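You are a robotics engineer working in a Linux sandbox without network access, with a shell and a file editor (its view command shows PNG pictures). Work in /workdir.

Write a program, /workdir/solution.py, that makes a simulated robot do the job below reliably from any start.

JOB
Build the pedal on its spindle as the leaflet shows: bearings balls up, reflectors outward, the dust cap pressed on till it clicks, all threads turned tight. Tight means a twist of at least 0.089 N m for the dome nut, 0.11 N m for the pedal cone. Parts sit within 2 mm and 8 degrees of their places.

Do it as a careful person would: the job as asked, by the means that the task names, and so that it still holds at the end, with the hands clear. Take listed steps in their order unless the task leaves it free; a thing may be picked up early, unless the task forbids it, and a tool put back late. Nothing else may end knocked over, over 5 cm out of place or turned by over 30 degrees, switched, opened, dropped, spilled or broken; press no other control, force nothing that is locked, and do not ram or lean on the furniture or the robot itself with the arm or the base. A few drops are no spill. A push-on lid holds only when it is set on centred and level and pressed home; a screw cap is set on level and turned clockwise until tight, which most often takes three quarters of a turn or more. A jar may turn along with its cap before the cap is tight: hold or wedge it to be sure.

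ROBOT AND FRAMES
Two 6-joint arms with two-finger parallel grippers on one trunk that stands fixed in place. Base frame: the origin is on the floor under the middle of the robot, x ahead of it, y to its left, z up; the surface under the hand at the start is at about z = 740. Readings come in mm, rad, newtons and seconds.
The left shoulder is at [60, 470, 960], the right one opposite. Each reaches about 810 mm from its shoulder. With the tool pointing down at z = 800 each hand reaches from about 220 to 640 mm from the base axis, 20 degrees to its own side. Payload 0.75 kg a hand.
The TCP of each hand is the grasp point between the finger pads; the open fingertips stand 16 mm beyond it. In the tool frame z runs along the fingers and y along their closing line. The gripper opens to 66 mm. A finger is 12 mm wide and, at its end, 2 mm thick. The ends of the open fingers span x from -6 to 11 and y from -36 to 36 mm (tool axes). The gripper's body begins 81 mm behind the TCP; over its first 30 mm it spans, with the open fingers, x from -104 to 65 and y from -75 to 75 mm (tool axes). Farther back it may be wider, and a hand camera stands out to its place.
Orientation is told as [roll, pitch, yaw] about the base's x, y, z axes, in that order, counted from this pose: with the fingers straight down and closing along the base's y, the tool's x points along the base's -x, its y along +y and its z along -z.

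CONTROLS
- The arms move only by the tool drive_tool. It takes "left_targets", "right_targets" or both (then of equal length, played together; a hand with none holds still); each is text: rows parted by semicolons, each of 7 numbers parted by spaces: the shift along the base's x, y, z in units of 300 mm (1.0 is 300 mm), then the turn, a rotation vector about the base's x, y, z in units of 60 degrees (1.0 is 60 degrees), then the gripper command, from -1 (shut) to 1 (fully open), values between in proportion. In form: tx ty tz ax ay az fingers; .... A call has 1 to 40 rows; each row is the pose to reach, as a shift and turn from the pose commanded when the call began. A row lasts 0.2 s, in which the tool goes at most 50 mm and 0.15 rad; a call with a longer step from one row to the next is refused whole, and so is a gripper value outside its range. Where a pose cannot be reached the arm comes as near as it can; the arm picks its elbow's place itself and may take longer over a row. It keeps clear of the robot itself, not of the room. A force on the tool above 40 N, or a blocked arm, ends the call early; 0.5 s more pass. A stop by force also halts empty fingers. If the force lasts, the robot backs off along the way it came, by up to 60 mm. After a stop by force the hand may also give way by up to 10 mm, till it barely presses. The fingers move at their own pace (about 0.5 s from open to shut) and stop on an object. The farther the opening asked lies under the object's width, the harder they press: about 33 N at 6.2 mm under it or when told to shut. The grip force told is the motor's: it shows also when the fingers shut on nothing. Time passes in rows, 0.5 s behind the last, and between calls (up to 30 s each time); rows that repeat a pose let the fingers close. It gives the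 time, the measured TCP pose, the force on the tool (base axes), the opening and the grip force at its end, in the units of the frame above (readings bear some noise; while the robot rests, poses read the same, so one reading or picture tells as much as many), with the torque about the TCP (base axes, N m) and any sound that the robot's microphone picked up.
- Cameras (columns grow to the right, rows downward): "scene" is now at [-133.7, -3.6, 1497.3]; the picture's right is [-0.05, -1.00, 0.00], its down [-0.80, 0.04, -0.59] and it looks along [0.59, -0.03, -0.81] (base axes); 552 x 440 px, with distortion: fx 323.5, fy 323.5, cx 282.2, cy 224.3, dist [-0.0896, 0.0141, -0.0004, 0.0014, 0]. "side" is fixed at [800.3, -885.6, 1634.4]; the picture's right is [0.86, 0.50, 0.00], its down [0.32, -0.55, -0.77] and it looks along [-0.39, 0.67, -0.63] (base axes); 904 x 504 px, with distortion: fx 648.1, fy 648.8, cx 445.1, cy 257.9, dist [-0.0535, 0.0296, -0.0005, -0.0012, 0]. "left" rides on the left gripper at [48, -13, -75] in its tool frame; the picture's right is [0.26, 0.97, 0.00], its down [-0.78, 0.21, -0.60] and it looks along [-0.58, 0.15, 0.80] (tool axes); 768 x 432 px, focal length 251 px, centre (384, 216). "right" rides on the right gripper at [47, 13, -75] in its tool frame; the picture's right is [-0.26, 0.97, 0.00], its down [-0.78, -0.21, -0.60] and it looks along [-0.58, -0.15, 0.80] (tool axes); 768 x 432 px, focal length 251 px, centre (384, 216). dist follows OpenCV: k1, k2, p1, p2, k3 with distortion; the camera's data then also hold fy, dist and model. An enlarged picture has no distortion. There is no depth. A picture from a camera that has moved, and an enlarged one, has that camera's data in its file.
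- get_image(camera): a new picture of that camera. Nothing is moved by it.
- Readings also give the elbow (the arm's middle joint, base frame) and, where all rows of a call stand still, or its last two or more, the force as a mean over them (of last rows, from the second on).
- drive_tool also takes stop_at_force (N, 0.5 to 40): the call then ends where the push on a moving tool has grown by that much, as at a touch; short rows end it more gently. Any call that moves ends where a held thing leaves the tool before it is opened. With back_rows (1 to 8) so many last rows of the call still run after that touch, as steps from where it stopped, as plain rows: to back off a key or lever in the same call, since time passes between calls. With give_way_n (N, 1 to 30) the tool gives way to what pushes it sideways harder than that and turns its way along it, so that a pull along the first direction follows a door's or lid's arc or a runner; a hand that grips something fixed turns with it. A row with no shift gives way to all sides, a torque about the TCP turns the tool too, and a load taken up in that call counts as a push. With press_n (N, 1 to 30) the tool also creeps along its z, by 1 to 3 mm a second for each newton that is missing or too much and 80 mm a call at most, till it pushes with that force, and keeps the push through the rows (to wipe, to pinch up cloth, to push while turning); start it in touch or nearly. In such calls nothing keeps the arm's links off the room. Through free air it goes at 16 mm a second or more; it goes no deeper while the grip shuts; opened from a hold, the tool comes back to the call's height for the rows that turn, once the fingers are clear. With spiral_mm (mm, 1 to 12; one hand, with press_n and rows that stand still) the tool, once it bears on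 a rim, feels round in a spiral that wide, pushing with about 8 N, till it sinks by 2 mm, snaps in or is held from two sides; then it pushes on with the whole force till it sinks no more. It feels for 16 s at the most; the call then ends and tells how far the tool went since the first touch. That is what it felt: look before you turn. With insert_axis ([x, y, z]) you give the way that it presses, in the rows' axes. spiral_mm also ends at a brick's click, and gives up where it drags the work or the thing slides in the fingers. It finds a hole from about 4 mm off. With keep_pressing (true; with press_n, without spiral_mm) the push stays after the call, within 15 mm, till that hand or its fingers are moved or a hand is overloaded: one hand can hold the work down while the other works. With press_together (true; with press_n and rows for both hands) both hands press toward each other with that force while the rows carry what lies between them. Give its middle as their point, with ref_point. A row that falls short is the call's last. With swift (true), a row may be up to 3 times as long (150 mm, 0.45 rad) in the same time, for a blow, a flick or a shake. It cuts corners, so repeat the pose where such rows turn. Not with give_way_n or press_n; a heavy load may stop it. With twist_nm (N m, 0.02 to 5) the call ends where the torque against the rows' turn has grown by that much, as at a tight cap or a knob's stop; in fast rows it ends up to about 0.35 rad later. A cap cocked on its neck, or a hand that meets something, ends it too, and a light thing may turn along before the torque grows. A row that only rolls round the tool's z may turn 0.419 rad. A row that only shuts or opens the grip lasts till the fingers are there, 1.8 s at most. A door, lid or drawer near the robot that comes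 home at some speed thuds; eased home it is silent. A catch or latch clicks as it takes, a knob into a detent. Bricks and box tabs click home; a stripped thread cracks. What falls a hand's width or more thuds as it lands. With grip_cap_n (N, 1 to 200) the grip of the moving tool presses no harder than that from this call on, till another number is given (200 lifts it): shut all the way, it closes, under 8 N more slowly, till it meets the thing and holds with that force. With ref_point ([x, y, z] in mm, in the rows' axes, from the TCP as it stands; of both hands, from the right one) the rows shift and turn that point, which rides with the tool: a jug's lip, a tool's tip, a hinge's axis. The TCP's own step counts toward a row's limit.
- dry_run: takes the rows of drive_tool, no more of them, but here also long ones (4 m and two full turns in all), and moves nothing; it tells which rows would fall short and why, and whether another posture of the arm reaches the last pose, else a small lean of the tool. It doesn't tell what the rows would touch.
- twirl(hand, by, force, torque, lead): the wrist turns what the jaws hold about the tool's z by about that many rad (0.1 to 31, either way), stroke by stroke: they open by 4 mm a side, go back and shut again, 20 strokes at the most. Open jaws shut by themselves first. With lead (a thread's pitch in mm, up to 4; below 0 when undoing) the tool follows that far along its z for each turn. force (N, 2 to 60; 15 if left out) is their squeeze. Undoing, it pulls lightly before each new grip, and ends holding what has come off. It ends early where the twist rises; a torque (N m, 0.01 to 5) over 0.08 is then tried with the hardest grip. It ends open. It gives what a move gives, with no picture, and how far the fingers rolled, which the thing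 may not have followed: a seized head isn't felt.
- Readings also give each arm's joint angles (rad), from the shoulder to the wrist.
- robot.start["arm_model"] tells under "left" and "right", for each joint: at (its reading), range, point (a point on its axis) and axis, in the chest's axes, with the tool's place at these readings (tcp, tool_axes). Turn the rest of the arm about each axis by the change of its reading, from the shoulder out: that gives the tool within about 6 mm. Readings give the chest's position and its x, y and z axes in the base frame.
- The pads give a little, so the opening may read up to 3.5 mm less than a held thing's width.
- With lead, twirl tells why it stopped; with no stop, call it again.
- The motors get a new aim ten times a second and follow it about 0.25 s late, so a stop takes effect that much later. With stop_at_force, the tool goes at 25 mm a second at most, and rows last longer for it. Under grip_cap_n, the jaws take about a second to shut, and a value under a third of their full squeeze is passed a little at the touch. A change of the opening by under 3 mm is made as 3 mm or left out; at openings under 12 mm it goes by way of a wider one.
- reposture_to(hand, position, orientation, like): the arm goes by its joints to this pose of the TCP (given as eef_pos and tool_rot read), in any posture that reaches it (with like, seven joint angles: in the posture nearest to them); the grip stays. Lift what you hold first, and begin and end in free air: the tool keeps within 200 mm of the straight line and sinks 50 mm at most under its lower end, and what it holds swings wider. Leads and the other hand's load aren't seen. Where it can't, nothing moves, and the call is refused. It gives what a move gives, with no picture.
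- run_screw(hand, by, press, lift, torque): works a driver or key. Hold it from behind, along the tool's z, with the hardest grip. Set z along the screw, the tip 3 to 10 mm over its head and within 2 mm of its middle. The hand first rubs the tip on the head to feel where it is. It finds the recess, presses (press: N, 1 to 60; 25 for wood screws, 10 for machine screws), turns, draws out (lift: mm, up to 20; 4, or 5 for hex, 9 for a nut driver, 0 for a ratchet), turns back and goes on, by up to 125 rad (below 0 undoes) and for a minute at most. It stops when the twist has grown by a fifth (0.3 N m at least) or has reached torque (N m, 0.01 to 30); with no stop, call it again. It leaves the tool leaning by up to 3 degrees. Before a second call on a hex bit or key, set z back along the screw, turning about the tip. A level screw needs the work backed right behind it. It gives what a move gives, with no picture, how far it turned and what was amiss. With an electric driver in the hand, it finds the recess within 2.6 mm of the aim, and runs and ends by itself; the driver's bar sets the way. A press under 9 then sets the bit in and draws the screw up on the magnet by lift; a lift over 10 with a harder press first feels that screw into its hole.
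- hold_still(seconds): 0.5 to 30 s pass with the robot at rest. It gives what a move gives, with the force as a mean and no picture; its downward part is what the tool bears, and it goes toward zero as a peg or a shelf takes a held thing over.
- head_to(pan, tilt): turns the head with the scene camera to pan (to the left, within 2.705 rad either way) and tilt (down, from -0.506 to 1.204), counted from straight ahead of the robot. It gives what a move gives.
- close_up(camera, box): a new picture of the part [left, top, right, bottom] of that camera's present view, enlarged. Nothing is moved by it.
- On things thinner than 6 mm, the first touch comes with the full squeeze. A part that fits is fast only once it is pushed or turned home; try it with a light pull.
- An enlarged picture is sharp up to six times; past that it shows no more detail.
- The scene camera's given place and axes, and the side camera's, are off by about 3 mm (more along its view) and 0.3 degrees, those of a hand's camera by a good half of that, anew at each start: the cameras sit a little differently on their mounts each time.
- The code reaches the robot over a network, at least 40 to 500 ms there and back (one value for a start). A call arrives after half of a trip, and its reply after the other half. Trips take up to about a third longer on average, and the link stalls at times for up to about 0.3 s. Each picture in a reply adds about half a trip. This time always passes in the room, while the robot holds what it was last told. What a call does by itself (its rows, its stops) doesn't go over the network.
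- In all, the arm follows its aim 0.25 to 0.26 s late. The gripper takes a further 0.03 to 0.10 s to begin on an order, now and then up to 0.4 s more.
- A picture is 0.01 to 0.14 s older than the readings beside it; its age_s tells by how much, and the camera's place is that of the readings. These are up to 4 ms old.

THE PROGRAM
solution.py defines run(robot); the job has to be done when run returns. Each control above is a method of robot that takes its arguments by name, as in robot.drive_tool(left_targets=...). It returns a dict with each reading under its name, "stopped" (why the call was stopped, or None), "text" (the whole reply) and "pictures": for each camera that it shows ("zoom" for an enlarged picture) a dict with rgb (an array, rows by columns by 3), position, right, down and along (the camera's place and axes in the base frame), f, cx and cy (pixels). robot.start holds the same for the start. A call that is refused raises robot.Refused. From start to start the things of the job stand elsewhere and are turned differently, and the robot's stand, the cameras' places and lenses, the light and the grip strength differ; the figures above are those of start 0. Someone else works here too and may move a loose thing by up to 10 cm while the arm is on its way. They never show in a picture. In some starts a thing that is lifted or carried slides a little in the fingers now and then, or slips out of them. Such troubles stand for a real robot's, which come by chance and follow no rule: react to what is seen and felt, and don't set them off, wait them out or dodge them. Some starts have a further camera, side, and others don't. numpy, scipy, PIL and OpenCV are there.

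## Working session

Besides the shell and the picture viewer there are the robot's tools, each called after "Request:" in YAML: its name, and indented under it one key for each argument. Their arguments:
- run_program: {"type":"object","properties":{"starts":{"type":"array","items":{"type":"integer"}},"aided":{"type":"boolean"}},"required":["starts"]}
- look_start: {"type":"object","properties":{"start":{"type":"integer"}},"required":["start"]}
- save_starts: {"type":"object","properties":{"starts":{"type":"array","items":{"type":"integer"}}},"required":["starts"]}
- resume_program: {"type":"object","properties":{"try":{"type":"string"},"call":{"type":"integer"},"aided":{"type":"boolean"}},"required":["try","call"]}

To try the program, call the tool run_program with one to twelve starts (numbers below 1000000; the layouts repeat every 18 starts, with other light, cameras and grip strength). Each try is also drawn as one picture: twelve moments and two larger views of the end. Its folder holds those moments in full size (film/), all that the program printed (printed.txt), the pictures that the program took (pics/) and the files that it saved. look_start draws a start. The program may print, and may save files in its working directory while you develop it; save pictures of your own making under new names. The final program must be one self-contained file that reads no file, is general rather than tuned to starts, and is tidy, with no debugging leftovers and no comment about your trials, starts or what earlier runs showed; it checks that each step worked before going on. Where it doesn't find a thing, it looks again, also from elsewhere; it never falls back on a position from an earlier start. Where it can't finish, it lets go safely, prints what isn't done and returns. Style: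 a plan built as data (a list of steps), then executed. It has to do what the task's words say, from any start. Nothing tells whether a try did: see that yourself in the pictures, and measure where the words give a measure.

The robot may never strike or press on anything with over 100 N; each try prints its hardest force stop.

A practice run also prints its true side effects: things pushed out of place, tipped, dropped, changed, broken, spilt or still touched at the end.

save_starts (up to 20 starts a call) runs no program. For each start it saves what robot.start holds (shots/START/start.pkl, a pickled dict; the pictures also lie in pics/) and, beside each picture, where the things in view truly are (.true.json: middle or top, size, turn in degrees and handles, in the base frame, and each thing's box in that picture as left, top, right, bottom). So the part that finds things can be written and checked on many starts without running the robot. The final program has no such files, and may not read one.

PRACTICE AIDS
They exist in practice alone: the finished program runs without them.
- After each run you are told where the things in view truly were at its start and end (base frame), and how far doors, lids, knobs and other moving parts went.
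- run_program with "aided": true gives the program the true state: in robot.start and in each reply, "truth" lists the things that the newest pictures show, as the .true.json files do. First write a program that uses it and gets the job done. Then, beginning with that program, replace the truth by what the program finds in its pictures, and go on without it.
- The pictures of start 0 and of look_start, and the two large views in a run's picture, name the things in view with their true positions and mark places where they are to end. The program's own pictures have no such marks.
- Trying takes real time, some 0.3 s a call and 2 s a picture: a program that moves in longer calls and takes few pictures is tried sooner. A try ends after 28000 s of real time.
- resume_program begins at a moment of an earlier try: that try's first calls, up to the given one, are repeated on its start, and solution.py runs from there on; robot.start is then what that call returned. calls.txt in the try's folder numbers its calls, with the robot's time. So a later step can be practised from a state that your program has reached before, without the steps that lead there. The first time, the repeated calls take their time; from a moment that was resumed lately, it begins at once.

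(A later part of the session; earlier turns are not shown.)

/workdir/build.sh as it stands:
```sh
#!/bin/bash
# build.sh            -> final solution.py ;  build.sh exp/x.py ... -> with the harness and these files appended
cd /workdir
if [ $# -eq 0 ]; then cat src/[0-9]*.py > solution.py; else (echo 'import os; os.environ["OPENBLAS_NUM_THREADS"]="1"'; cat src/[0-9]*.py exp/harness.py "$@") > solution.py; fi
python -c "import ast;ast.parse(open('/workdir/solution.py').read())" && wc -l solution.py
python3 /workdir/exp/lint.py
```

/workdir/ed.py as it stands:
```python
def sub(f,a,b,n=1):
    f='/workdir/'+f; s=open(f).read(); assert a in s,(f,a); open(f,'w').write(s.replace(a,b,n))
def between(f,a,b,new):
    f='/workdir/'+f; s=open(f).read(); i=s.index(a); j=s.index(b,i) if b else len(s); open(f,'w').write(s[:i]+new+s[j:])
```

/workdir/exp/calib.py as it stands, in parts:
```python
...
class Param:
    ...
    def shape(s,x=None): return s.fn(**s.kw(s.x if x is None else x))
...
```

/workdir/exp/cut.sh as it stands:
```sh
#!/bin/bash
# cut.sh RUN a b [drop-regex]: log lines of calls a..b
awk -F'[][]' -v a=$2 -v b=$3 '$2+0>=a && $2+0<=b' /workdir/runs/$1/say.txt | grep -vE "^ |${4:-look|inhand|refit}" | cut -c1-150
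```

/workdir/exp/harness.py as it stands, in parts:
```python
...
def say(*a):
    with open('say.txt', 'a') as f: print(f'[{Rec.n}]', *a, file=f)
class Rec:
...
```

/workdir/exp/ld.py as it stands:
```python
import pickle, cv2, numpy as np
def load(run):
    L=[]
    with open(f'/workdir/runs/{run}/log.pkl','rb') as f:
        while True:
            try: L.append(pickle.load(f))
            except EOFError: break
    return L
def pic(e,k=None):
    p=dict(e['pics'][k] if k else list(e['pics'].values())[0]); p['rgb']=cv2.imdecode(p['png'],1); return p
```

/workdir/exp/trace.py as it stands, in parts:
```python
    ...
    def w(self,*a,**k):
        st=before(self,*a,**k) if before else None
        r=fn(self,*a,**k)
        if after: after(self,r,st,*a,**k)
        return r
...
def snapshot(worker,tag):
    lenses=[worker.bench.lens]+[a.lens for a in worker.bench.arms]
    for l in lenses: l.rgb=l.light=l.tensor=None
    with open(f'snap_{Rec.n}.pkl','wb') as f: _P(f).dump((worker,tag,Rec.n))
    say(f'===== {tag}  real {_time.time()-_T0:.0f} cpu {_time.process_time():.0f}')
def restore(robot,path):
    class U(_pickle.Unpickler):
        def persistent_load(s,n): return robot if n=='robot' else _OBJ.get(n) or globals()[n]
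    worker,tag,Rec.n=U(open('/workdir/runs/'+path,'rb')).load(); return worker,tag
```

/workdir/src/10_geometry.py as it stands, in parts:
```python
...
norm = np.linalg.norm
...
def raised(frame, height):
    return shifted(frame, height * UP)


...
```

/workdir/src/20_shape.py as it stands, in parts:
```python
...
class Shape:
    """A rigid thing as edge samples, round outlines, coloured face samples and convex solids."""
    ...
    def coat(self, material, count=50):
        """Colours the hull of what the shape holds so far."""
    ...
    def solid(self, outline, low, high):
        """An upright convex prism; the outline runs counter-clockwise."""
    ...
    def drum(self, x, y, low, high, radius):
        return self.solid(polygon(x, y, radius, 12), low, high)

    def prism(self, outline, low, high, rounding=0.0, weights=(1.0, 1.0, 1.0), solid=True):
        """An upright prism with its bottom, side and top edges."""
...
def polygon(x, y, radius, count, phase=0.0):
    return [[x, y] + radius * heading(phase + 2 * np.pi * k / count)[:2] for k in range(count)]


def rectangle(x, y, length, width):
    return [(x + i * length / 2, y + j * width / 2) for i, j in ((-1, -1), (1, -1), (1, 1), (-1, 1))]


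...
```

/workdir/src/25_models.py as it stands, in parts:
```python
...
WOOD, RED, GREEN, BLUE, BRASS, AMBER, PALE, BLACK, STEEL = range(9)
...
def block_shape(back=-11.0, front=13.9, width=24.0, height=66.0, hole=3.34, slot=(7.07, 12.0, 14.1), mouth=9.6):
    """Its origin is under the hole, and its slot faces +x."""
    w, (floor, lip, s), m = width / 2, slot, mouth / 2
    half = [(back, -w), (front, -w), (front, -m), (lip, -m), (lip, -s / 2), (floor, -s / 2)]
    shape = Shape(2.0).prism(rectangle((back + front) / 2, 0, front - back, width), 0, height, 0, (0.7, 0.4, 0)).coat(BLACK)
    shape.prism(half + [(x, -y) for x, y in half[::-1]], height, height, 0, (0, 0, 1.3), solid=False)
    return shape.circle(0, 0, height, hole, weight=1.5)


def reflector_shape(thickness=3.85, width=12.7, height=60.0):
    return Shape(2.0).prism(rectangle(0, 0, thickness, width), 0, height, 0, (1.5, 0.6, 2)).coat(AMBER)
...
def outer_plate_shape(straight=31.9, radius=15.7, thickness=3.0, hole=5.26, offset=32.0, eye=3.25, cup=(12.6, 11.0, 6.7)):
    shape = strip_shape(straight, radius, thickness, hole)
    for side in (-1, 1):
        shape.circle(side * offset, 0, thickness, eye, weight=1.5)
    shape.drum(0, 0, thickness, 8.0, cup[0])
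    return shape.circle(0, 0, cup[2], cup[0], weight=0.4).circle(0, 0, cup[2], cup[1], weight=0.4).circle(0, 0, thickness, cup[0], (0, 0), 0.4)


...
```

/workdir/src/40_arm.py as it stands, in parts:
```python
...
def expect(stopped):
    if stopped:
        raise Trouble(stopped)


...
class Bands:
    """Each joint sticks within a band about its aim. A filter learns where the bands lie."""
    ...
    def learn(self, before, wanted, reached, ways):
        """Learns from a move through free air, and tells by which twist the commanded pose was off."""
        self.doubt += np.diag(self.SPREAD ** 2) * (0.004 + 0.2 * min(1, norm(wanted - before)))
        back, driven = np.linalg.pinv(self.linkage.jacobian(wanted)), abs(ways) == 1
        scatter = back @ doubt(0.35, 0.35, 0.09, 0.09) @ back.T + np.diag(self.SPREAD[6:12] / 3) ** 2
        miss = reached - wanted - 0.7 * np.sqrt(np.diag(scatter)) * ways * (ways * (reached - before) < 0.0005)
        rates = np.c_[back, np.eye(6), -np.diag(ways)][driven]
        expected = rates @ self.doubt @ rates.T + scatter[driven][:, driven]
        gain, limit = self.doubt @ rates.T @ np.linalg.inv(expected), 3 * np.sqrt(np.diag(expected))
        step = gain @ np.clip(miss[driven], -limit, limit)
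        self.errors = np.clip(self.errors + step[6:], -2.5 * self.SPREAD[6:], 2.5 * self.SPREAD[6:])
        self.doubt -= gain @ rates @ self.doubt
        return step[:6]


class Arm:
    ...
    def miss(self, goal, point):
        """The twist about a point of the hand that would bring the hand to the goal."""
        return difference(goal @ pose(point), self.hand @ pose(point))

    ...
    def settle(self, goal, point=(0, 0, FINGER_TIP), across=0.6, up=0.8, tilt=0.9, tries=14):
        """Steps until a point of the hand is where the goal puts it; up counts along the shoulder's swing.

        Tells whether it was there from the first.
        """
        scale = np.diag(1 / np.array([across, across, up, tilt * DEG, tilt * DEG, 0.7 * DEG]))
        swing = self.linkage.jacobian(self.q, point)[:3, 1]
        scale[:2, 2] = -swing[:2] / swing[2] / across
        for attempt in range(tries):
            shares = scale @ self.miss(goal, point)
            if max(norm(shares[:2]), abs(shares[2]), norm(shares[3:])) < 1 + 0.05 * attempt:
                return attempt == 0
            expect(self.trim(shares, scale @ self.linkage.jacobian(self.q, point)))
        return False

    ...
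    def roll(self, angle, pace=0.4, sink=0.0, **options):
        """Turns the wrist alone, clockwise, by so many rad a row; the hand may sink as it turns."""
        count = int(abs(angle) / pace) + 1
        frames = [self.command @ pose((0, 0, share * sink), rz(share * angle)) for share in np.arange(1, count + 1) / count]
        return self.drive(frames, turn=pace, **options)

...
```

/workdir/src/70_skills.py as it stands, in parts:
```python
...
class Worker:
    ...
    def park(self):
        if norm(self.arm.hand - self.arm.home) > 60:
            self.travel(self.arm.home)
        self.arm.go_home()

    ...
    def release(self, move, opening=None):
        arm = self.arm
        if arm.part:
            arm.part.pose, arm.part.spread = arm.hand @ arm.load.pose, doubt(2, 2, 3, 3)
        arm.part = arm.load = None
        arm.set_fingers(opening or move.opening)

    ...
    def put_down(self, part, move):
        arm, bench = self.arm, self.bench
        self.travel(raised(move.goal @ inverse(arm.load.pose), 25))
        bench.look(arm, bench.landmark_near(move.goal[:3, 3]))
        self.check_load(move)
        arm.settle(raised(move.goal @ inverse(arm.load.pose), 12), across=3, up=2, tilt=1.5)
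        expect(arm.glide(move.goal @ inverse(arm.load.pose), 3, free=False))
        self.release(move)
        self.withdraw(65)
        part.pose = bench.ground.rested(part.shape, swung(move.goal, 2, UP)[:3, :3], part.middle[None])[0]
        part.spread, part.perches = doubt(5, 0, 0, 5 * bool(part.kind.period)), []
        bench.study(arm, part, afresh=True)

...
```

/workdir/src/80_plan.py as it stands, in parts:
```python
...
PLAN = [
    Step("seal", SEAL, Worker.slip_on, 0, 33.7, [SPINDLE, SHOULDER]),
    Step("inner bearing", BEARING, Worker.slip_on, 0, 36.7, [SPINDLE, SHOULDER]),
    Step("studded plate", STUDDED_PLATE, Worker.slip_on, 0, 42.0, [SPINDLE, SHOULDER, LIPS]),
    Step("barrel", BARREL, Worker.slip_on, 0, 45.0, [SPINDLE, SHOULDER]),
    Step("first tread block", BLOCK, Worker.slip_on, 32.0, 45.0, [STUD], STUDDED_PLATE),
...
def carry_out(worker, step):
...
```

```bash
cd /workdir && cat src/45_finding.py
```

```text
# ---------------------------------------------------------------- finding things

class Ground:
    """The table with the mats on it."""

    def __init__(self, mats=()):
        self.mats = list(mats)

    def beyond(self, points):
        """The level way from the nearest mat to each point."""
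        ways = np.full(np.shape(points), 1e4)
        for mat in self.mats:
            local = carry(inverse(mat.pose), points)
            way = (local - np.clip(local, -MAT / 2, MAT / 2)) * (1, 1, 0) @ mat.pose[:3, :3].T
            ways = np.where((norm(way, axis=-1) < norm(ways, axis=-1))[..., None], way, ways)
        return ways

    def height(self, points, margin=0.0):
        return TABLE + MAT[2] * (norm(self.beyond(points), axis=-1) <= margin)

    def rested(self, shape, axes, spots):
        """Poses of the shape as it lies, turned so, at each spot; over the edge of a mat it leans."""
        corners = shape.corners @ axes.T
        foot = corners[corners[:, 2] < corners[:, 2].min() + 1]
        middle = np.r_[(corners.min(0) + corners.max(0))[:2] / 2, corners[:, 2].min()]
        ways = self.beyond(spots)
        distances, spans = norm(ways, axis=1), (unit(ways) @ (foot - middle).T).max(1)
        slopes = ((distances > 0) & (distances < spans)) * np.minimum(0.75, MAT[2] / np.maximum(distances + spans, 1))
        turns = Rotation.from_rotvec(np.cross(UP, unit(ways)) * np.arcsin(slopes)[:, None]).as_matrix()
        frames = np.tile(np.eye(4), (len(spots), 1, 1))
        frames[:, :3, :3] = turns @ axes
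        frames[:, :3, 3] = np.c_[spots[:, :2], self.height(spots) + spans * slopes] - turns @ middle
        return frames


class Finder:
    """Looks for shapes all over one picture, outside what is known already."""

    def __init__(self, sight, ground, known):
        self.sight, self.picture, self.ground, self.known = sight, sight.pictures[-1], ground, list(known)
        self.open = np.ones((1, *self.picture.colours.shape[1:]), np.float32)
        for body in self.known:
            if body not in ground.mats:
                pixels = np.clip(sight.pixels(self.picture, body.corners), -5000, 5000)
                cv2.fillConvexPoly(self.open[0], cv2.convexHull(np.int32(pixels + 1.5)), 0.2)

    def spots(self, pitch):
        """A grid over what the picture shows of the table within the arms' reach."""
        grid = np.mgrid[190:700:pitch, -620:620:pitch, TABLE:TABLE + 1].reshape(3, -1).T
        return grid[self.picture.shows(self.sight.pixels(self.picture, grid))]

    def rate(self, shape, frames, pitch):
        """Rough scores for poses that are all turned about alike."""
        sight, picture = self.sight, self.picture
        body = Body(shape, pose(frames[:, :3, 3].mean(0), frames[0, :3, :3]))
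        views = (inverse(sight.pose) @ frames @ inverse(body.pose))[:, :3].astype(np.float32)

        def pixels_of(points, chosen):
            return picture.project(np.float32(np.c_[points, np.ones(len(points))]) @ views[chosen].transpose(0, 2, 1))

        points, materials = sight.faces(body)
        pixels = pixels_of(points, slice(None))
        openness = picture.lookup(self.open, 0, pixels)
        scores = (picture.lookup(picture.colours, materials, pixels) * openness).sum(1) / (len(points) + 0.5)
        best = np.argsort(-scores)[:1 + len(frames) // 6]
        points, _, normals, weights, _ = sight.samples(body, picture)
        some = slice(None, None, 1 + len(points) // 120)
        shrink = int(np.clip(0.6 * pitch * picture.f / norm(body.place - sight.pose[:3, 3]), 2, 8))
        edges = picture.edginess(pixels_of(points[some], best), normals[some], shrink) @ weights[some] / (weights[some].sum() + 1)
        scores[best] = scores[best] + 4 * np.maximum(edges, 0) * (0.3 + scores[best])
        return scores

    def starts(self, shape, rest, period, pitch, keep):
        """The best few distinct poses of the shape in one way of lying."""
        spots, rough, chosen = self.spots(pitch), [], []
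        count = int(period * norm(np.ptp(shape.corners @ rest.T, axis=0)[:2]) / 3 / pitch) + 1
        for yaw in np.arange(count if len(spots) else 0) * period / count:
            frames = self.ground.rested(shape, rz(yaw) @ rest, spots)
            scores = self.rate(shape, frames, pitch)
            rough += [(scores[k], frames[k].copy()) for k in np.argsort(-scores)[:60]]
        marks = shape.corners[::1 + len(shape.corners) // 12]
        for _, frame in sorted(rough, key=lambda entry: -entry[0]):
            if len(chosen) < keep and all(norm(carry(frame, marks) - carry(other, marks), axis=1).mean() > 1.7 * pitch for other in chosen):
                chosen.append(frame)
        return chosen

    def find(self, shape, period, sides=(), perches=()):
        """The shape at its likeliest pose: on one of the perches, else upright or on one of its sides."""
        for body in (self.refine(shape, frame, 1.0) for frame in perches):
            if body.support > 0.36 and self.sight.likeness(body, self.known, self.open) > 0.3:
                return body
        pitch = 2.0 + norm(shape.corners[:, :2], axis=1).max() / 16
        starts = self.starts(shape, np.eye(3), period, pitch, 9) + [frame for side in sides for frame in self.starts(shape, side, WHOLE, pitch, 4)]
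        bodies = [self.refine(shape, frame, pitch) for frame in starts]
        if self.ground.mats and max([body.support for body in bodies], default=0) < 0.7:
            bodies += [self.refine(shape, frame, pitch, askew=True) for frame in starts]
        bodies.sort(key=lambda body: -body.support)
        return next((body for body in bodies if not self.clashes(body)), Body(shape, pose()))

    def refine(self, shape, frame, pitch, askew=False):
        swing = pitch / norm(np.ptp(carry(frame, shape.corners), axis=0)[:2]) * 2 / DEG
        body = Body(shape, frame, doubt(pitch, 3, 12, swing) if askew else doubt(pitch, 0.2, 0.2, swing))
        settle_on(self.sight, [body], body, self.known, keep=2)
        body.spread = fit([self.sight], [body], self.known, (3,), {body: frame})[body]
        body.support *= self.credit(body) * (0.9 if askew else 1)
        return body

    def credit(self, body):
        """Near 1 if the body is in view, has its colours and stands out against the table or a mat."""
        picture, pixels = self.picture, self.sight.pixels(self.picture, body.cloud)
        in_view = np.mean(picture.shows(pixels) & ~self.sight.hidden(body.cloud, self.known))
        ways = np.array(polygon(0, 0, 1, 24))
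        rim = pixels[np.argmax(ways @ pixels.T, 1)] + 4 * ways
        rim = np.vstack([rim, (rim + np.roll(rim, 1, 0)) / 2])
        bare = picture.lookup(picture.colours, WOOD, rim) + picture.lookup(picture.colours, RED, rim)
        apart = np.maximum(bare, 0.7 - picture.lookup(self.open, 0, rim)).mean()
        return min(1, 0.3 + in_view) * min(1, 0.35 + apart) * (0.3 + 0.7 * self.sight.likeness(body, self.known, self.open))

    def clashes(self, body):
        core = np.vstack([body.cloud, (body.cloud + body.middle) / 2])
        return any(np.mean(other.gap(core) < -0.3) > 0.12 for other in self.known)

    def foreign(self):
        """Spots that show neither bare table nor a known thing."""
        colours = self.picture.colours
        plain = cv2.medianBlur(np.uint8(colours[WOOD] + colours[RED] + (self.open[0] < 1) > 0.3), 5)
        spots = self.spots(6)
        return spots[self.picture.lookup(plain[None], 0, self.sight.pixels(self.picture, spots)) == 0]
```

```bash
cd /workdir && python3 - <<'E'
from ed import *
sub('src/25_models.py','''    shape.drum(0, 0, thickness, 8.0, cup[0])
''','''    outside, inside = (polygon(0, 0, reach, 8) for reach in (cup[0] + 0.5, cup[1] + 0.8))
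    for k in range(8):
        shape.solid([outside[k - 1], outside[k], inside[k], inside[k - 1]], thickness, 8.0)
''')
sub('src/25_models.py','''    shape = Shape(2.0).prism(rectangle((back + front) / 2, 0, front - back, width), 0, height, 0, (0.7, 0.4, 0)).coat(BLACK)
''','''    shape = Shape(2.0).prism(rectangle((back + front) / 2, 0, front - back, width), 0, height, 0, (0.7, 0.4, 0)).coat(BLACK)
    shape.solids.clear()
    shape.solid(rectangle((back + floor) / 2, 0, floor - back, width), 0, height)
    for side in (-1, 1):
        shape.solid(rectangle((back + front) / 2, side * (w + s / 2) / 2, front - back, w - s / 2), 0, height)
''')
sub('src/40_arm.py','''        for attempt in range(tries):
            shares = scale @ self.miss(goal, point)
            if max(norm(shares[:2]), abs(shares[2]), norm(shares[3:])) < 1 + 0.05 * attempt:
                return attempt == 0
            expect(''','''        places = []
        for attempt in range(tries):
            shares = scale @ self.miss(goal, point)
            if max(norm(shares[:2]), abs(shares[2]), norm(shares[3:])) < 1 + 0.05 * attempt:
                return attempt == 0
            places.append(self.told[:3, 3])
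            if attempt > 4 and np.ptp(places[-6:], axis=0).max() < 0.4:
                break
            expect(''')
sub('src/40_arm.py','-2.5 * self.SPREAD[6:], 2.5 * self.SPREAD[6:]','-3.5 * self.SPREAD[6:], 3.5 * self.SPREAD[6:]')
sub('src/70_skills.py','''        arm, bench = self.arm, self.bench
        self.release(move, 2 * part.kind.radius + 5.5)
        expect(arm.roll(''','''        arm, bench, centred = self.arm, self.bench, self.arm.hand
        self.release(move, 2 * part.kind.radius + 5.5)
        arm.settle(raised(centred, 0.5), across=1.5, up=2, tilt=2)
        expect(arm.roll(''')
E
sed -n 160,178p src/20_shape.py
cat > exp/e11.py <<'E'
def run(robot):
    robot=Rec(robot); w,tag=restore(robot,'037_start8/snap_1006.pkl')
    try:
        for a in w.bench.arms: a.bands=Bands(a.linkage)
        w.park()
        for k,step in list(enumerate(PLAN))[tag:]:
            snapshot(w,k); carry_out(w,step); w.park()
        snapshot(w,16)
    except Exception: say(_tb.format_exc())
E
./build.sh exp/trace.py exp/e11.py
```

```text
            hidden[near] = np.any(np.maximum(enter, 0) < np.minimum(leave, 1), axis=0)
        return hidden

    @cached_property
    def cloud(self):
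        """Points all over the shape."""
        rings = [self.rods[:, :3] + self.rods[:, 3:4] * heading(angle) for angle in np.arange(6) * np.pi / 3]
        points = np.vstack([self.corners, self.edges[:, :3], *rings])
        return points[np.unique(np.round(points / 2.5), axis=0, return_index=True)[1]]

    @cached_property
    def bounds(self):
        """The middle and radius of a ball that holds the shape."""
        middle = (self.corners.min(0) + self.corners.max(0)) / 2
        return middle, norm(self.corners - middle, axis=1).max()

    @cached_property
    def planes(self):
        """The half spaces of all solids, and where each solid's begin."""
2240 solution.py
```

Request:
resume_program:
  try: "037_start8"
  call: 1006
  aided: true

```text
start 8: the program ran to its end; ended at 1250 s after 133 calls; force stops 0; side effects: none; picture: runs/038_start8/film.png
truly, at the start (base frame, mm): pedal spindle middle [393.0, 23.0, 805.0], turned -101.0 degrees; blue seal middle [335.0, -134.0, 758.0], turned -92.0 degrees; pedal bearing middle [333.0, -191.0, 760.0], turned -92.0 degrees; studded end plate middle [523.0, 278.0, 786.0], turned 175.0 degrees; pedal barrel middle [418.0, 232.0, 782.0], turned 46.0 degrees; rubber tread block middle [438.0, 171.0, 782.0], turned 5.0 degrees; amber reflector middle [448.0, -274.0, 779.0], turned -92.0 degrees; rubber tread block middle [393.0, 159.0, 782.0], turned 126.0 degrees; amber reflector middle [447.0, -322.0, 779.0], turned -92.0 degrees; outer end plate middle [356.0, 318.0, 762.0], turned -91.0 degrees; pedal washer middle [332.0, -251.0, 759.0], turned -92.0 degrees; pedal washer middle [330.0, -306.0, 759.0], turned -92.0 degrees; pedal bearing middle [391.0, -248.0, 760.0],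 turned -92.0 degrees; dome nut middle [395.0, -196.0, 756.0], turned -52.0 degrees; dome nut middle [437.0, -137.0, 756.0], turned -90.0 degrees; pedal cone middle [497.0, -366.0, 744.0], turned 104.0 degrees
truly, at the end (base frame, mm): pedal spindle middle [308.0, 16.0, 805.0], turned -106.0 degrees; studded end plate middle [308.0, 16.0, 822.0], turned 73.0 degrees; pedal barrel middle [308.0, 16.0, 818.0], turned 27.0 degrees; rubber tread block middle [318.0, 48.0, 818.0], turned 74.0 degrees; rubber tread block middle [298.0, -15.0, 818.0], turned -106.0 degrees; outer end plate middle [308.0, 16.0, 855.0], turned -108.0 degrees; pedal washer middle [317.0, 47.0, 855.0], turned -174.0 degrees; pedal bearing middle [308.0, 16.0, 857.0], turned -77.0 degrees; dome nut middle [299.0, -15.0, 863.0], turned 32.0 degrees; dome nut middle [318.0, 46.0, 863.0], turned 46.0 degrees; pedal cone middle [308.0, 16.0, 865.0], turned -54.0 degrees; dust cap middle [308.0, 16.0, 864.0], turned 123.0 degrees; block board middle [400.0, 251.0, 752.0], turned -91.0 degrees; orange t-shirt middle [569.0, -558.0, 770.0], its own corners (two of the hem, then the upper outer ends) [[492.0, -535.0, 742.0], [557.0, -586.0, 745.0], [555.0, -643.0, 741.0], [516.0, -467.0, 741.0]], the middle of its top edge [667.0, -585.0, 749.0], 18% lying open; bearing board middle [394.0, -228.0, 751.0], turned -91.0 degrees
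```

```bash
cd /workdir && exp/cut.sh 038_start8 1006 1220 "inhand|look" | cut -c1-170 | tail -n +16 | awk '!/fingers 12.4/'
```

```text
[1026]   >> off seat [1.1 -0.7 30.9 -1.1 -0.1 -0.1] gates [9.8] TRUE [1 0 154] tilt 1 yaw 43
[1027]   glide [-0.9 -1.1 -4.1 -0.2 0.4 -0.3] F [12 22 -0] 20.3
[1032]   settle 5 [0.4 0.2 0.7 0.0 0.1 -0.2]
[1034]   >> off seat [0.3 0.4 11.7 -0.1 -0.5 0.2] gates [9.8] TRUE [1 1 135] tilt 1 yaw 43
[1034]   settle 0 [-0.1 0.0 1.1 0.4 0.4 -0.2]
[1037]   >> off seat [0.2 -0.3 5.9 -0.3 0.2 0.2] gates [9.8] TRUE [0 0 129] tilt 0 yaw 43
[1039]   roll 4.62 q6 2.590 tw 0.02 20.3 
[1040]   fingers 26.9 -> 27.3 0.1N [0.3 0.3 -0.2 0.1 0.0 0.0]
[1040]   settle 0 [-0.3 -0.3 0.7 -0.1 -0.0 -0.0]
[1041]   roll -5.24 q6 -2.635 tw -0.02 27.3 
[1043]   refit cone 0.66 [-0.0 -0.2 -0.1 -0.2 0.1 -0.0]
[1044]   settle 1 [0.1 -0.2 -0.1 0.2 0.5 -0.0]
[1047]   roll 5.05 q6 2.585 tw 0.03 20.0 
[1048]   fingers 26.9 -> 27.0 0.1N [0.4 0.8 -0.2 0.1 -0.1 -0.2]
[1048]   settle 0 [-0.4 -0.8 0.7 -0.1 0.1 0.2]
[1049]   roll -5.24 q6 -2.644 tw -0.01 27.0 
[1051]   refit cone 0.74 [-0.1 -0.0 -0.3 0.2 0.2 -0.0]
[1054]   settle 3 [0.2 0.3 -0.1 -0.1 0.5 -0.1]
[1057]   roll 5.31 q6 2.590 tw 0.04 19.8 
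[1058]   fingers 26.9 -> 26.8 0.0N [0.3 -0.2 0.0 0.0 -0.0 -0.2]
[1058]   settle 0 [-0.3 0.2 0.5 -0.0 0.0 0.2]
[1059]   roll -5.24 q6 -2.644 tw 0.01 26.8 
[1061]   refit cone 0.68 [-0.1 -0.4 0.1 0.2 -0.2 -0.0]
[1073]   settle 12 [-0.4 0.3 0.0 0.3 -0.2 -0.1]
[1076]   roll 5.48 q6 2.590 tw 0.02 20.3 
[1077]   fingers 26.9 -> 26.5 0.0N [0.4 0.2 -1.7 0.1 -0.1 -0.3]
[1078]   settle 1 [-0.4 -0.3 -0.3 -0.3 0.2 0.3]
[1079]   roll -5.24 q6 -2.626 tw 0.01 26.5 
[1081]   refit cone 0.74 [-0.1 -0.1 -0.0 0.1 0.2 0.0]
[1083]   settle 2 [0.0 -0.4 -0.1 -0.2 0.1 0.3]
[1086]   roll 4.70 q6 2.580 tw 0.15 19.5 
[1087]   fingers 0.0 -> 19.5 32.9N [0.1 0.1 0.0 0.0 -0.1 -0.2]
[1088]   roll 0.01 q6 2.584 tw 0.02 19.5 
[1089]   roll 0.01 q6 2.584 tw 0.11 19.5 
[1090]   roll 0.01 q6 2.589 tw 0.15 19.5 
[1091]   roll 0.01 q6 2.592 tw 0.20 19.5 
[1092]   roll 0.01 q6 2.605 tw 0.18 19.5 
[1093]   roll 0.01 q6 2.610 tw 0.19 19.5 
[1094]   roll 0.01 q6 2.622 tw 0.23 19.5 
[1095]   roll 0.01 q6 2.632 tw 0.18 19.5 
[1096]   roll 0.01 q6 2.635 tw 0.21 19.5 
[1097]   roll 0.01 q6 2.647 tw 0.22 19.5 
[1098]   roll 0.01 q6 2.650 tw 0.24 19.5 
[1099]   roll 0.01 q6 2.663 tw 0.23 19.5 
[1100]   roll 0.01 q6 2.663 tw 0.20 19.5 
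[1101]   roll 0.01 q6 2.672 tw 0.27 19.5 
[1102]   roll 0.01 q6 2.683 tw 0.24 19.5 
[1103]   fingers 26.9 -> 26.5 0.1N [0.3 -0.3 -0.1 -0.1 -0.1 -0.1]
[1104]   glide [-0.4 0.5 -1.1 0.0 -0.1 0.1] F [-0 0 -7] 26.5
[1106]   refit cone 0.71 [0.1 0.0 1.0 0.3 -0.1 -0.0]
[1106]   SEATED 1.0 from 0 cone 0.71 [0.1 0.0 1.0 0.3 -0.1 -0.0] TRUE [0 0 125] tilt 0 yaw 52
[1107]   travel [300 -480 1010] miss [1 0 0 0 0 -0] cpu 0.0
[1108]   bands [0.4 -7.1 2.5 -1.1 -0.3 0.2 0.4 1.4 4.0 -0.4 0.7 1.1]
[1108] ===== 15  real 419 cpu 8
[1108] PLAN dust cap: right w29.5 pitch0 pick lean-0 az30 put lean0 az73 at [311 12 854] final=True cost 0.3 cpu 0.2
[1109]   travel [439 -225 836] miss [-1 -1 1 -0 -0 -0] cpu 0.0
[1111]   refit dust cap 0.88 [-0.3 -0.1 0.4 0.1 0.0 -0.0]
[1112]   glide [0.5 0.9 0.7 -0.1 -0.1 0.1] F [2 2 4] 37.7
[1114]   refit dust cap 0.85 [0.2 0.4 0.3 0.0 0.1 0.0]
[1115]   settle 1 [0.3 0.8 -0.6 -0.1 0.1 0.1]
[1116]   glide [-0.4 -0.9 -0.6 -0.2 0.1 0.1] F [-10 -7 4] 37.7
[1118]   refit dust cap 0.86 [0.1 -0.1 -0.2 0.0 0.0 0.0]
[1119]   settle 1 [0.0 -0.1 -0.1 0.1 0.1 0.2]
[1120]   fingers 20.5 -> 28.1 33.0N [0.0 -0.3 0.4 -0.1 0.1 -0.0]
[1121]   glide [-0.0 0.7 0.5 0.3 -0.4 0.1] F [0 -0 -8] 28.1
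[1123]   travel [312 14 913] miss [-1 0 1 0 0 -0] cpu 0.1
[1125]   >> off seat [0.6 -0.0 35.2 -0.5 -0.0 0.2] gates [15.0] TRUE [1 0 158] tilt 1 yaw -130
[1126]   glide [-0.1 -0.2 0.4 0.1 0.1 0.1] F [9 18 1] 28.1
[1126]   settle 0 [-0.1 -0.2 -0.1 0.1 0.1 0.1]
[1128]   >> off seat [0.3 0.9 17.8 0.2 -0.3 -0.1] gates [15.0] TRUE [0 1 141] tilt 0 yaw -131
[1128]   settle 0 [-0.1 -0.4 0.2 0.1 0.1 0.1]
[1131]   >> off seat [-0.3 -0.1 11.4 -0.4 -0.0 0.0] gates [15.0] TRUE [0 0 135] tilt 0 yaw -131
[1132]   glide [0.4 0.4 -1.3 0.0 -0.1 -0.1] F [3 7 9] 28.1 push 2 z 120.8
[1133]   glide [-0.1 -0.1 -2.4 -0.1 0.2 0.2] F [4 6 9] 28.1 push 2 z 120.8
[1134]   ! drive_tool heard: snap
[1134]   fingers 37.5 -> 38.0 0.1N [0.3 -0.2 -1.0 -0.0 -0.1 0.0]
[1135]   glide [-0.1 0.7 -1.1 0.1 -0.1 0.2] F [0 0 -7] 38.0
[1137]   refit dust cap 0.85 [-0.0 0.3 0.3 0.2 0.0 0.0]
[1137]   refit dust cap 0.84 [-0.0 0.3 -2.6 0.2 0.0 0.0]
[1137]   SEATED 0.3 from 2 dust cap 0.85 [-0.0 0.3 0.3 0.2 0.0 0.0] TRUE [0 0 124] tilt 0 yaw -131
[1138]   travel [300 -480 1010] miss [0 -1 -0 -0 0 -0] cpu 0.0
[1139]   bands [0.4 -3.6 -0.4 0.4 1.2 -0.6 1.1 -0.2 2.3 0.4 -0.9 -0.1]
[1139] ===== 16  real 466 cpu 12
```

View /workdir/runs/038_start8/film.png

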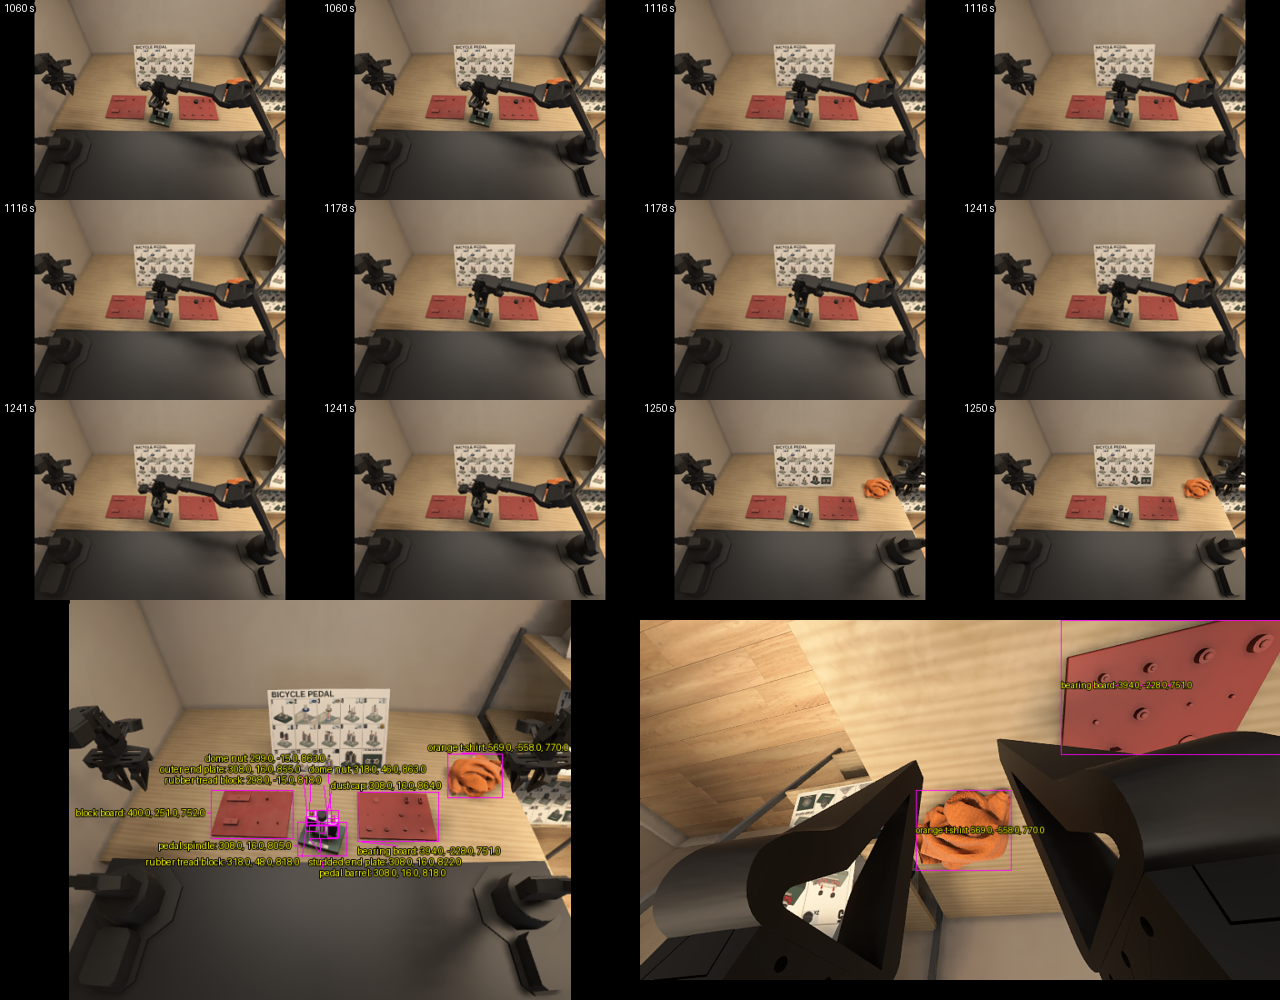

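```bash
cd /workdir && grep -h "!" runs/0[23]*/say.txt | sed 's/^\[[0-9]*\]//' | sed -E 's/[-0-9.]+/N/g' | cut -c1-140 | sort | uniq -c | sort -rn | head -20; grep "heard" runs/*/say.txt | cut -c1-120; cd exp; python3 - <<'E'
from dev import *
L=load('038_start8')
for e in L:
    if e['n'] in (1133,1134): print({k:v for k,v in e.items() if not k.startswith(('left','right','truth','pics','kw','text','chest'))})
E
cd ..; exp/cut.sh 029_start10 400 570 "inhand|look|refit" | grep -E "PLAN|>>|TROUB|SEAT|fingers" | cut -c1-130 | head -60
```

```text
      6    ! drive_tool stopped in row N (right hand): the torque grew by the amount asked; the commanded pose is now the measured one
      5    ! drive_tool stopped in row N (left hand): the held thing left the tool; the commanded pose is now the measured one
      4    ! drive_tool stopped in row N (right hand): the held thing left the tool; the commanded pose is now the measured one
      2    ! drive_tool stopped in row N (right hand): the force on the tool passed its limit at N N (the readings are from after the stop); the com
      1    ! twirl fingers rolled: N | strokes: N | stopped: the arm has no room for the strokes
      1    ! twirl fingers rolled: N | strokes: N
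      1    ! drive_tool heard: snap
runs/038_start8/say.txt:[1134]   ! drive_tool heard: snap
{'stopped': None, 'time_s': 1241.5, 'head pan, tilt': [0.0, 0.92], 'call': 'drive_tool', 'n': 1133, 'real': 454.97314453125, 'cpu': 11.019249968}
{'stopped': None, 'time_s': 1242.7, 'head pan, tilt': [0.0, 0.92], 'heard': 'snap', 'call': 'drive_tool', 'n': 1134, 'real': 459.9012415409088, 'cpu': 11.027936715}
[400]   fingers 32.0 -> 32.1 0.1N [0.5 0.3 0.1 0.1 -0.2 0.0]
[403]   SEATED 0.3 from 1 tread block 0.75 [0.2 0.3 0.3 0.5 -0.1 0.7] TRUE [33 6 78] tilt 0 yaw -178
[403] PLAN reflector: right w12.7 pitch0 pick lean0 az88 put lean0 az9 at [297 -8 791] final=True cost 0.3 cpu 0.0
[417]   fingers 9.2 -> 12.2 13.2N [0.9 -0.2 0.5 0.2 0.0 -0.0]
[422]   >> off seat [-1.8 1.0 83.3 -0.3 0.4 -1.5] gates [60.0] TRUE [-42 -6 164] tilt 0 yaw 1
[430]   >> off seat [0.7 0.9 64.1 0.3 -0.3 0.2] gates [60.0] TRUE [-40 -7 144] tilt 1 yaw 3
[434]   >> off seat [0.3 0.9 59.6 -0.4 0.8 0.4] gates [60.0] TRUE [-39 -6 140] tilt 1 yaw 3
[443]   >> off seat [0.3 0.6 64.7 0.2 -0.1 0.3] gates [60.0] TRUE [-40 -7 145] tilt 0 yaw 2
[453]   >> off seat [0.3 0.2 64.4 -0.1 0.3 0.4] gates [60.0] TRUE [-39 -7 144] tilt 1 yaw 2
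[456]   >> off seat [0.3 0.5 61.7 -0.2 0.3 0.1] gates [60.0] TRUE [-39 -7 141] tilt 1 yaw 2
[460]   >> off seat [-0.3 1.6 60.8 -0.7 1.4 0.3] gates [60.0] TRUE [-39 -5 140] tilt 2 yaw 2
[472]   >> off seat [0.8 0.4 62.5 0.1 1.0 0.6] gates [60.0] TRUE [-38 -7 142] tilt 1 yaw 2
[478]   >> off seat [-0.1 1.1 63.8 -0.1 0.4 -0.4] gates [60.0] TRUE [-39 -6 143] tilt 1 yaw 1
[492]   >> off seat [0.6 0.7 62.9 -0.1 0.2 -0.1] gates [60.0] TRUE [-39 -7 142] tilt 0 yaw 1
[496]   >> off seat [-0.2 1.1 60.5 -0.5 1.9 -1.7] gates [60.0] TRUE [-39 -6 140] tilt 2 yaw 1
[511]   >> off seat [-0.5 0.1 62.8 -0.2 1.1 2.6] gates [60.0] TRUE [-40 -7 142] tilt 1 yaw 3
[520]   >> off seat [0.1 0.6 63.6 -0.4 0.0 -0.2] gates [60.0] TRUE [-39 -6 143] tilt 0 yaw 0
[524]   >> off seat [-0.2 1.0 60.6 -0.5 1.3 0.2] gates [60.0] TRUE [-40 -6 140] tilt 1 yaw 0
[535]   >> off seat [-0.1 0.7 63.0 0.4 -0.3 1.0] gates [60.0] TRUE [-40 -6 142] tilt 1 yaw 0
[545]   >> off seat [0.7 1.0 63.0 0.6 -0.4 -0.6] gates [60.0] TRUE [-39 -6 142] tilt 1 yaw -1
[553]   >> off seat [0.2 -0.0 62.7 0.3 -0.4 0.7] gates [60.0] TRUE [-40 -7 142] tilt 1 yaw 0
[557]   >> off seat [0.5 0.9 62.8 0.5 -0.4 -0.2] gates [60.0] TRUE [-40 -6 142] tilt 1 yaw -1
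[561]   >> off seat [-1.0 -0.6 54.9 -0.9 0.5 -0.9] gates [60.0] TRUE [-41 -7 134] tilt 1 yaw -1
[565]   fingers 20.7 -> 21.2 0.4N [-0.8 -0.6 0.6 -0.3 0.2 -0.1]
[568]   SEATED 1.3 from 16 reflector 0.86 [-0.0 -0.1 1.3 0.9 -0.6 2.6] TRUE [-42 -8 81] tilt 0 yaw 3
```

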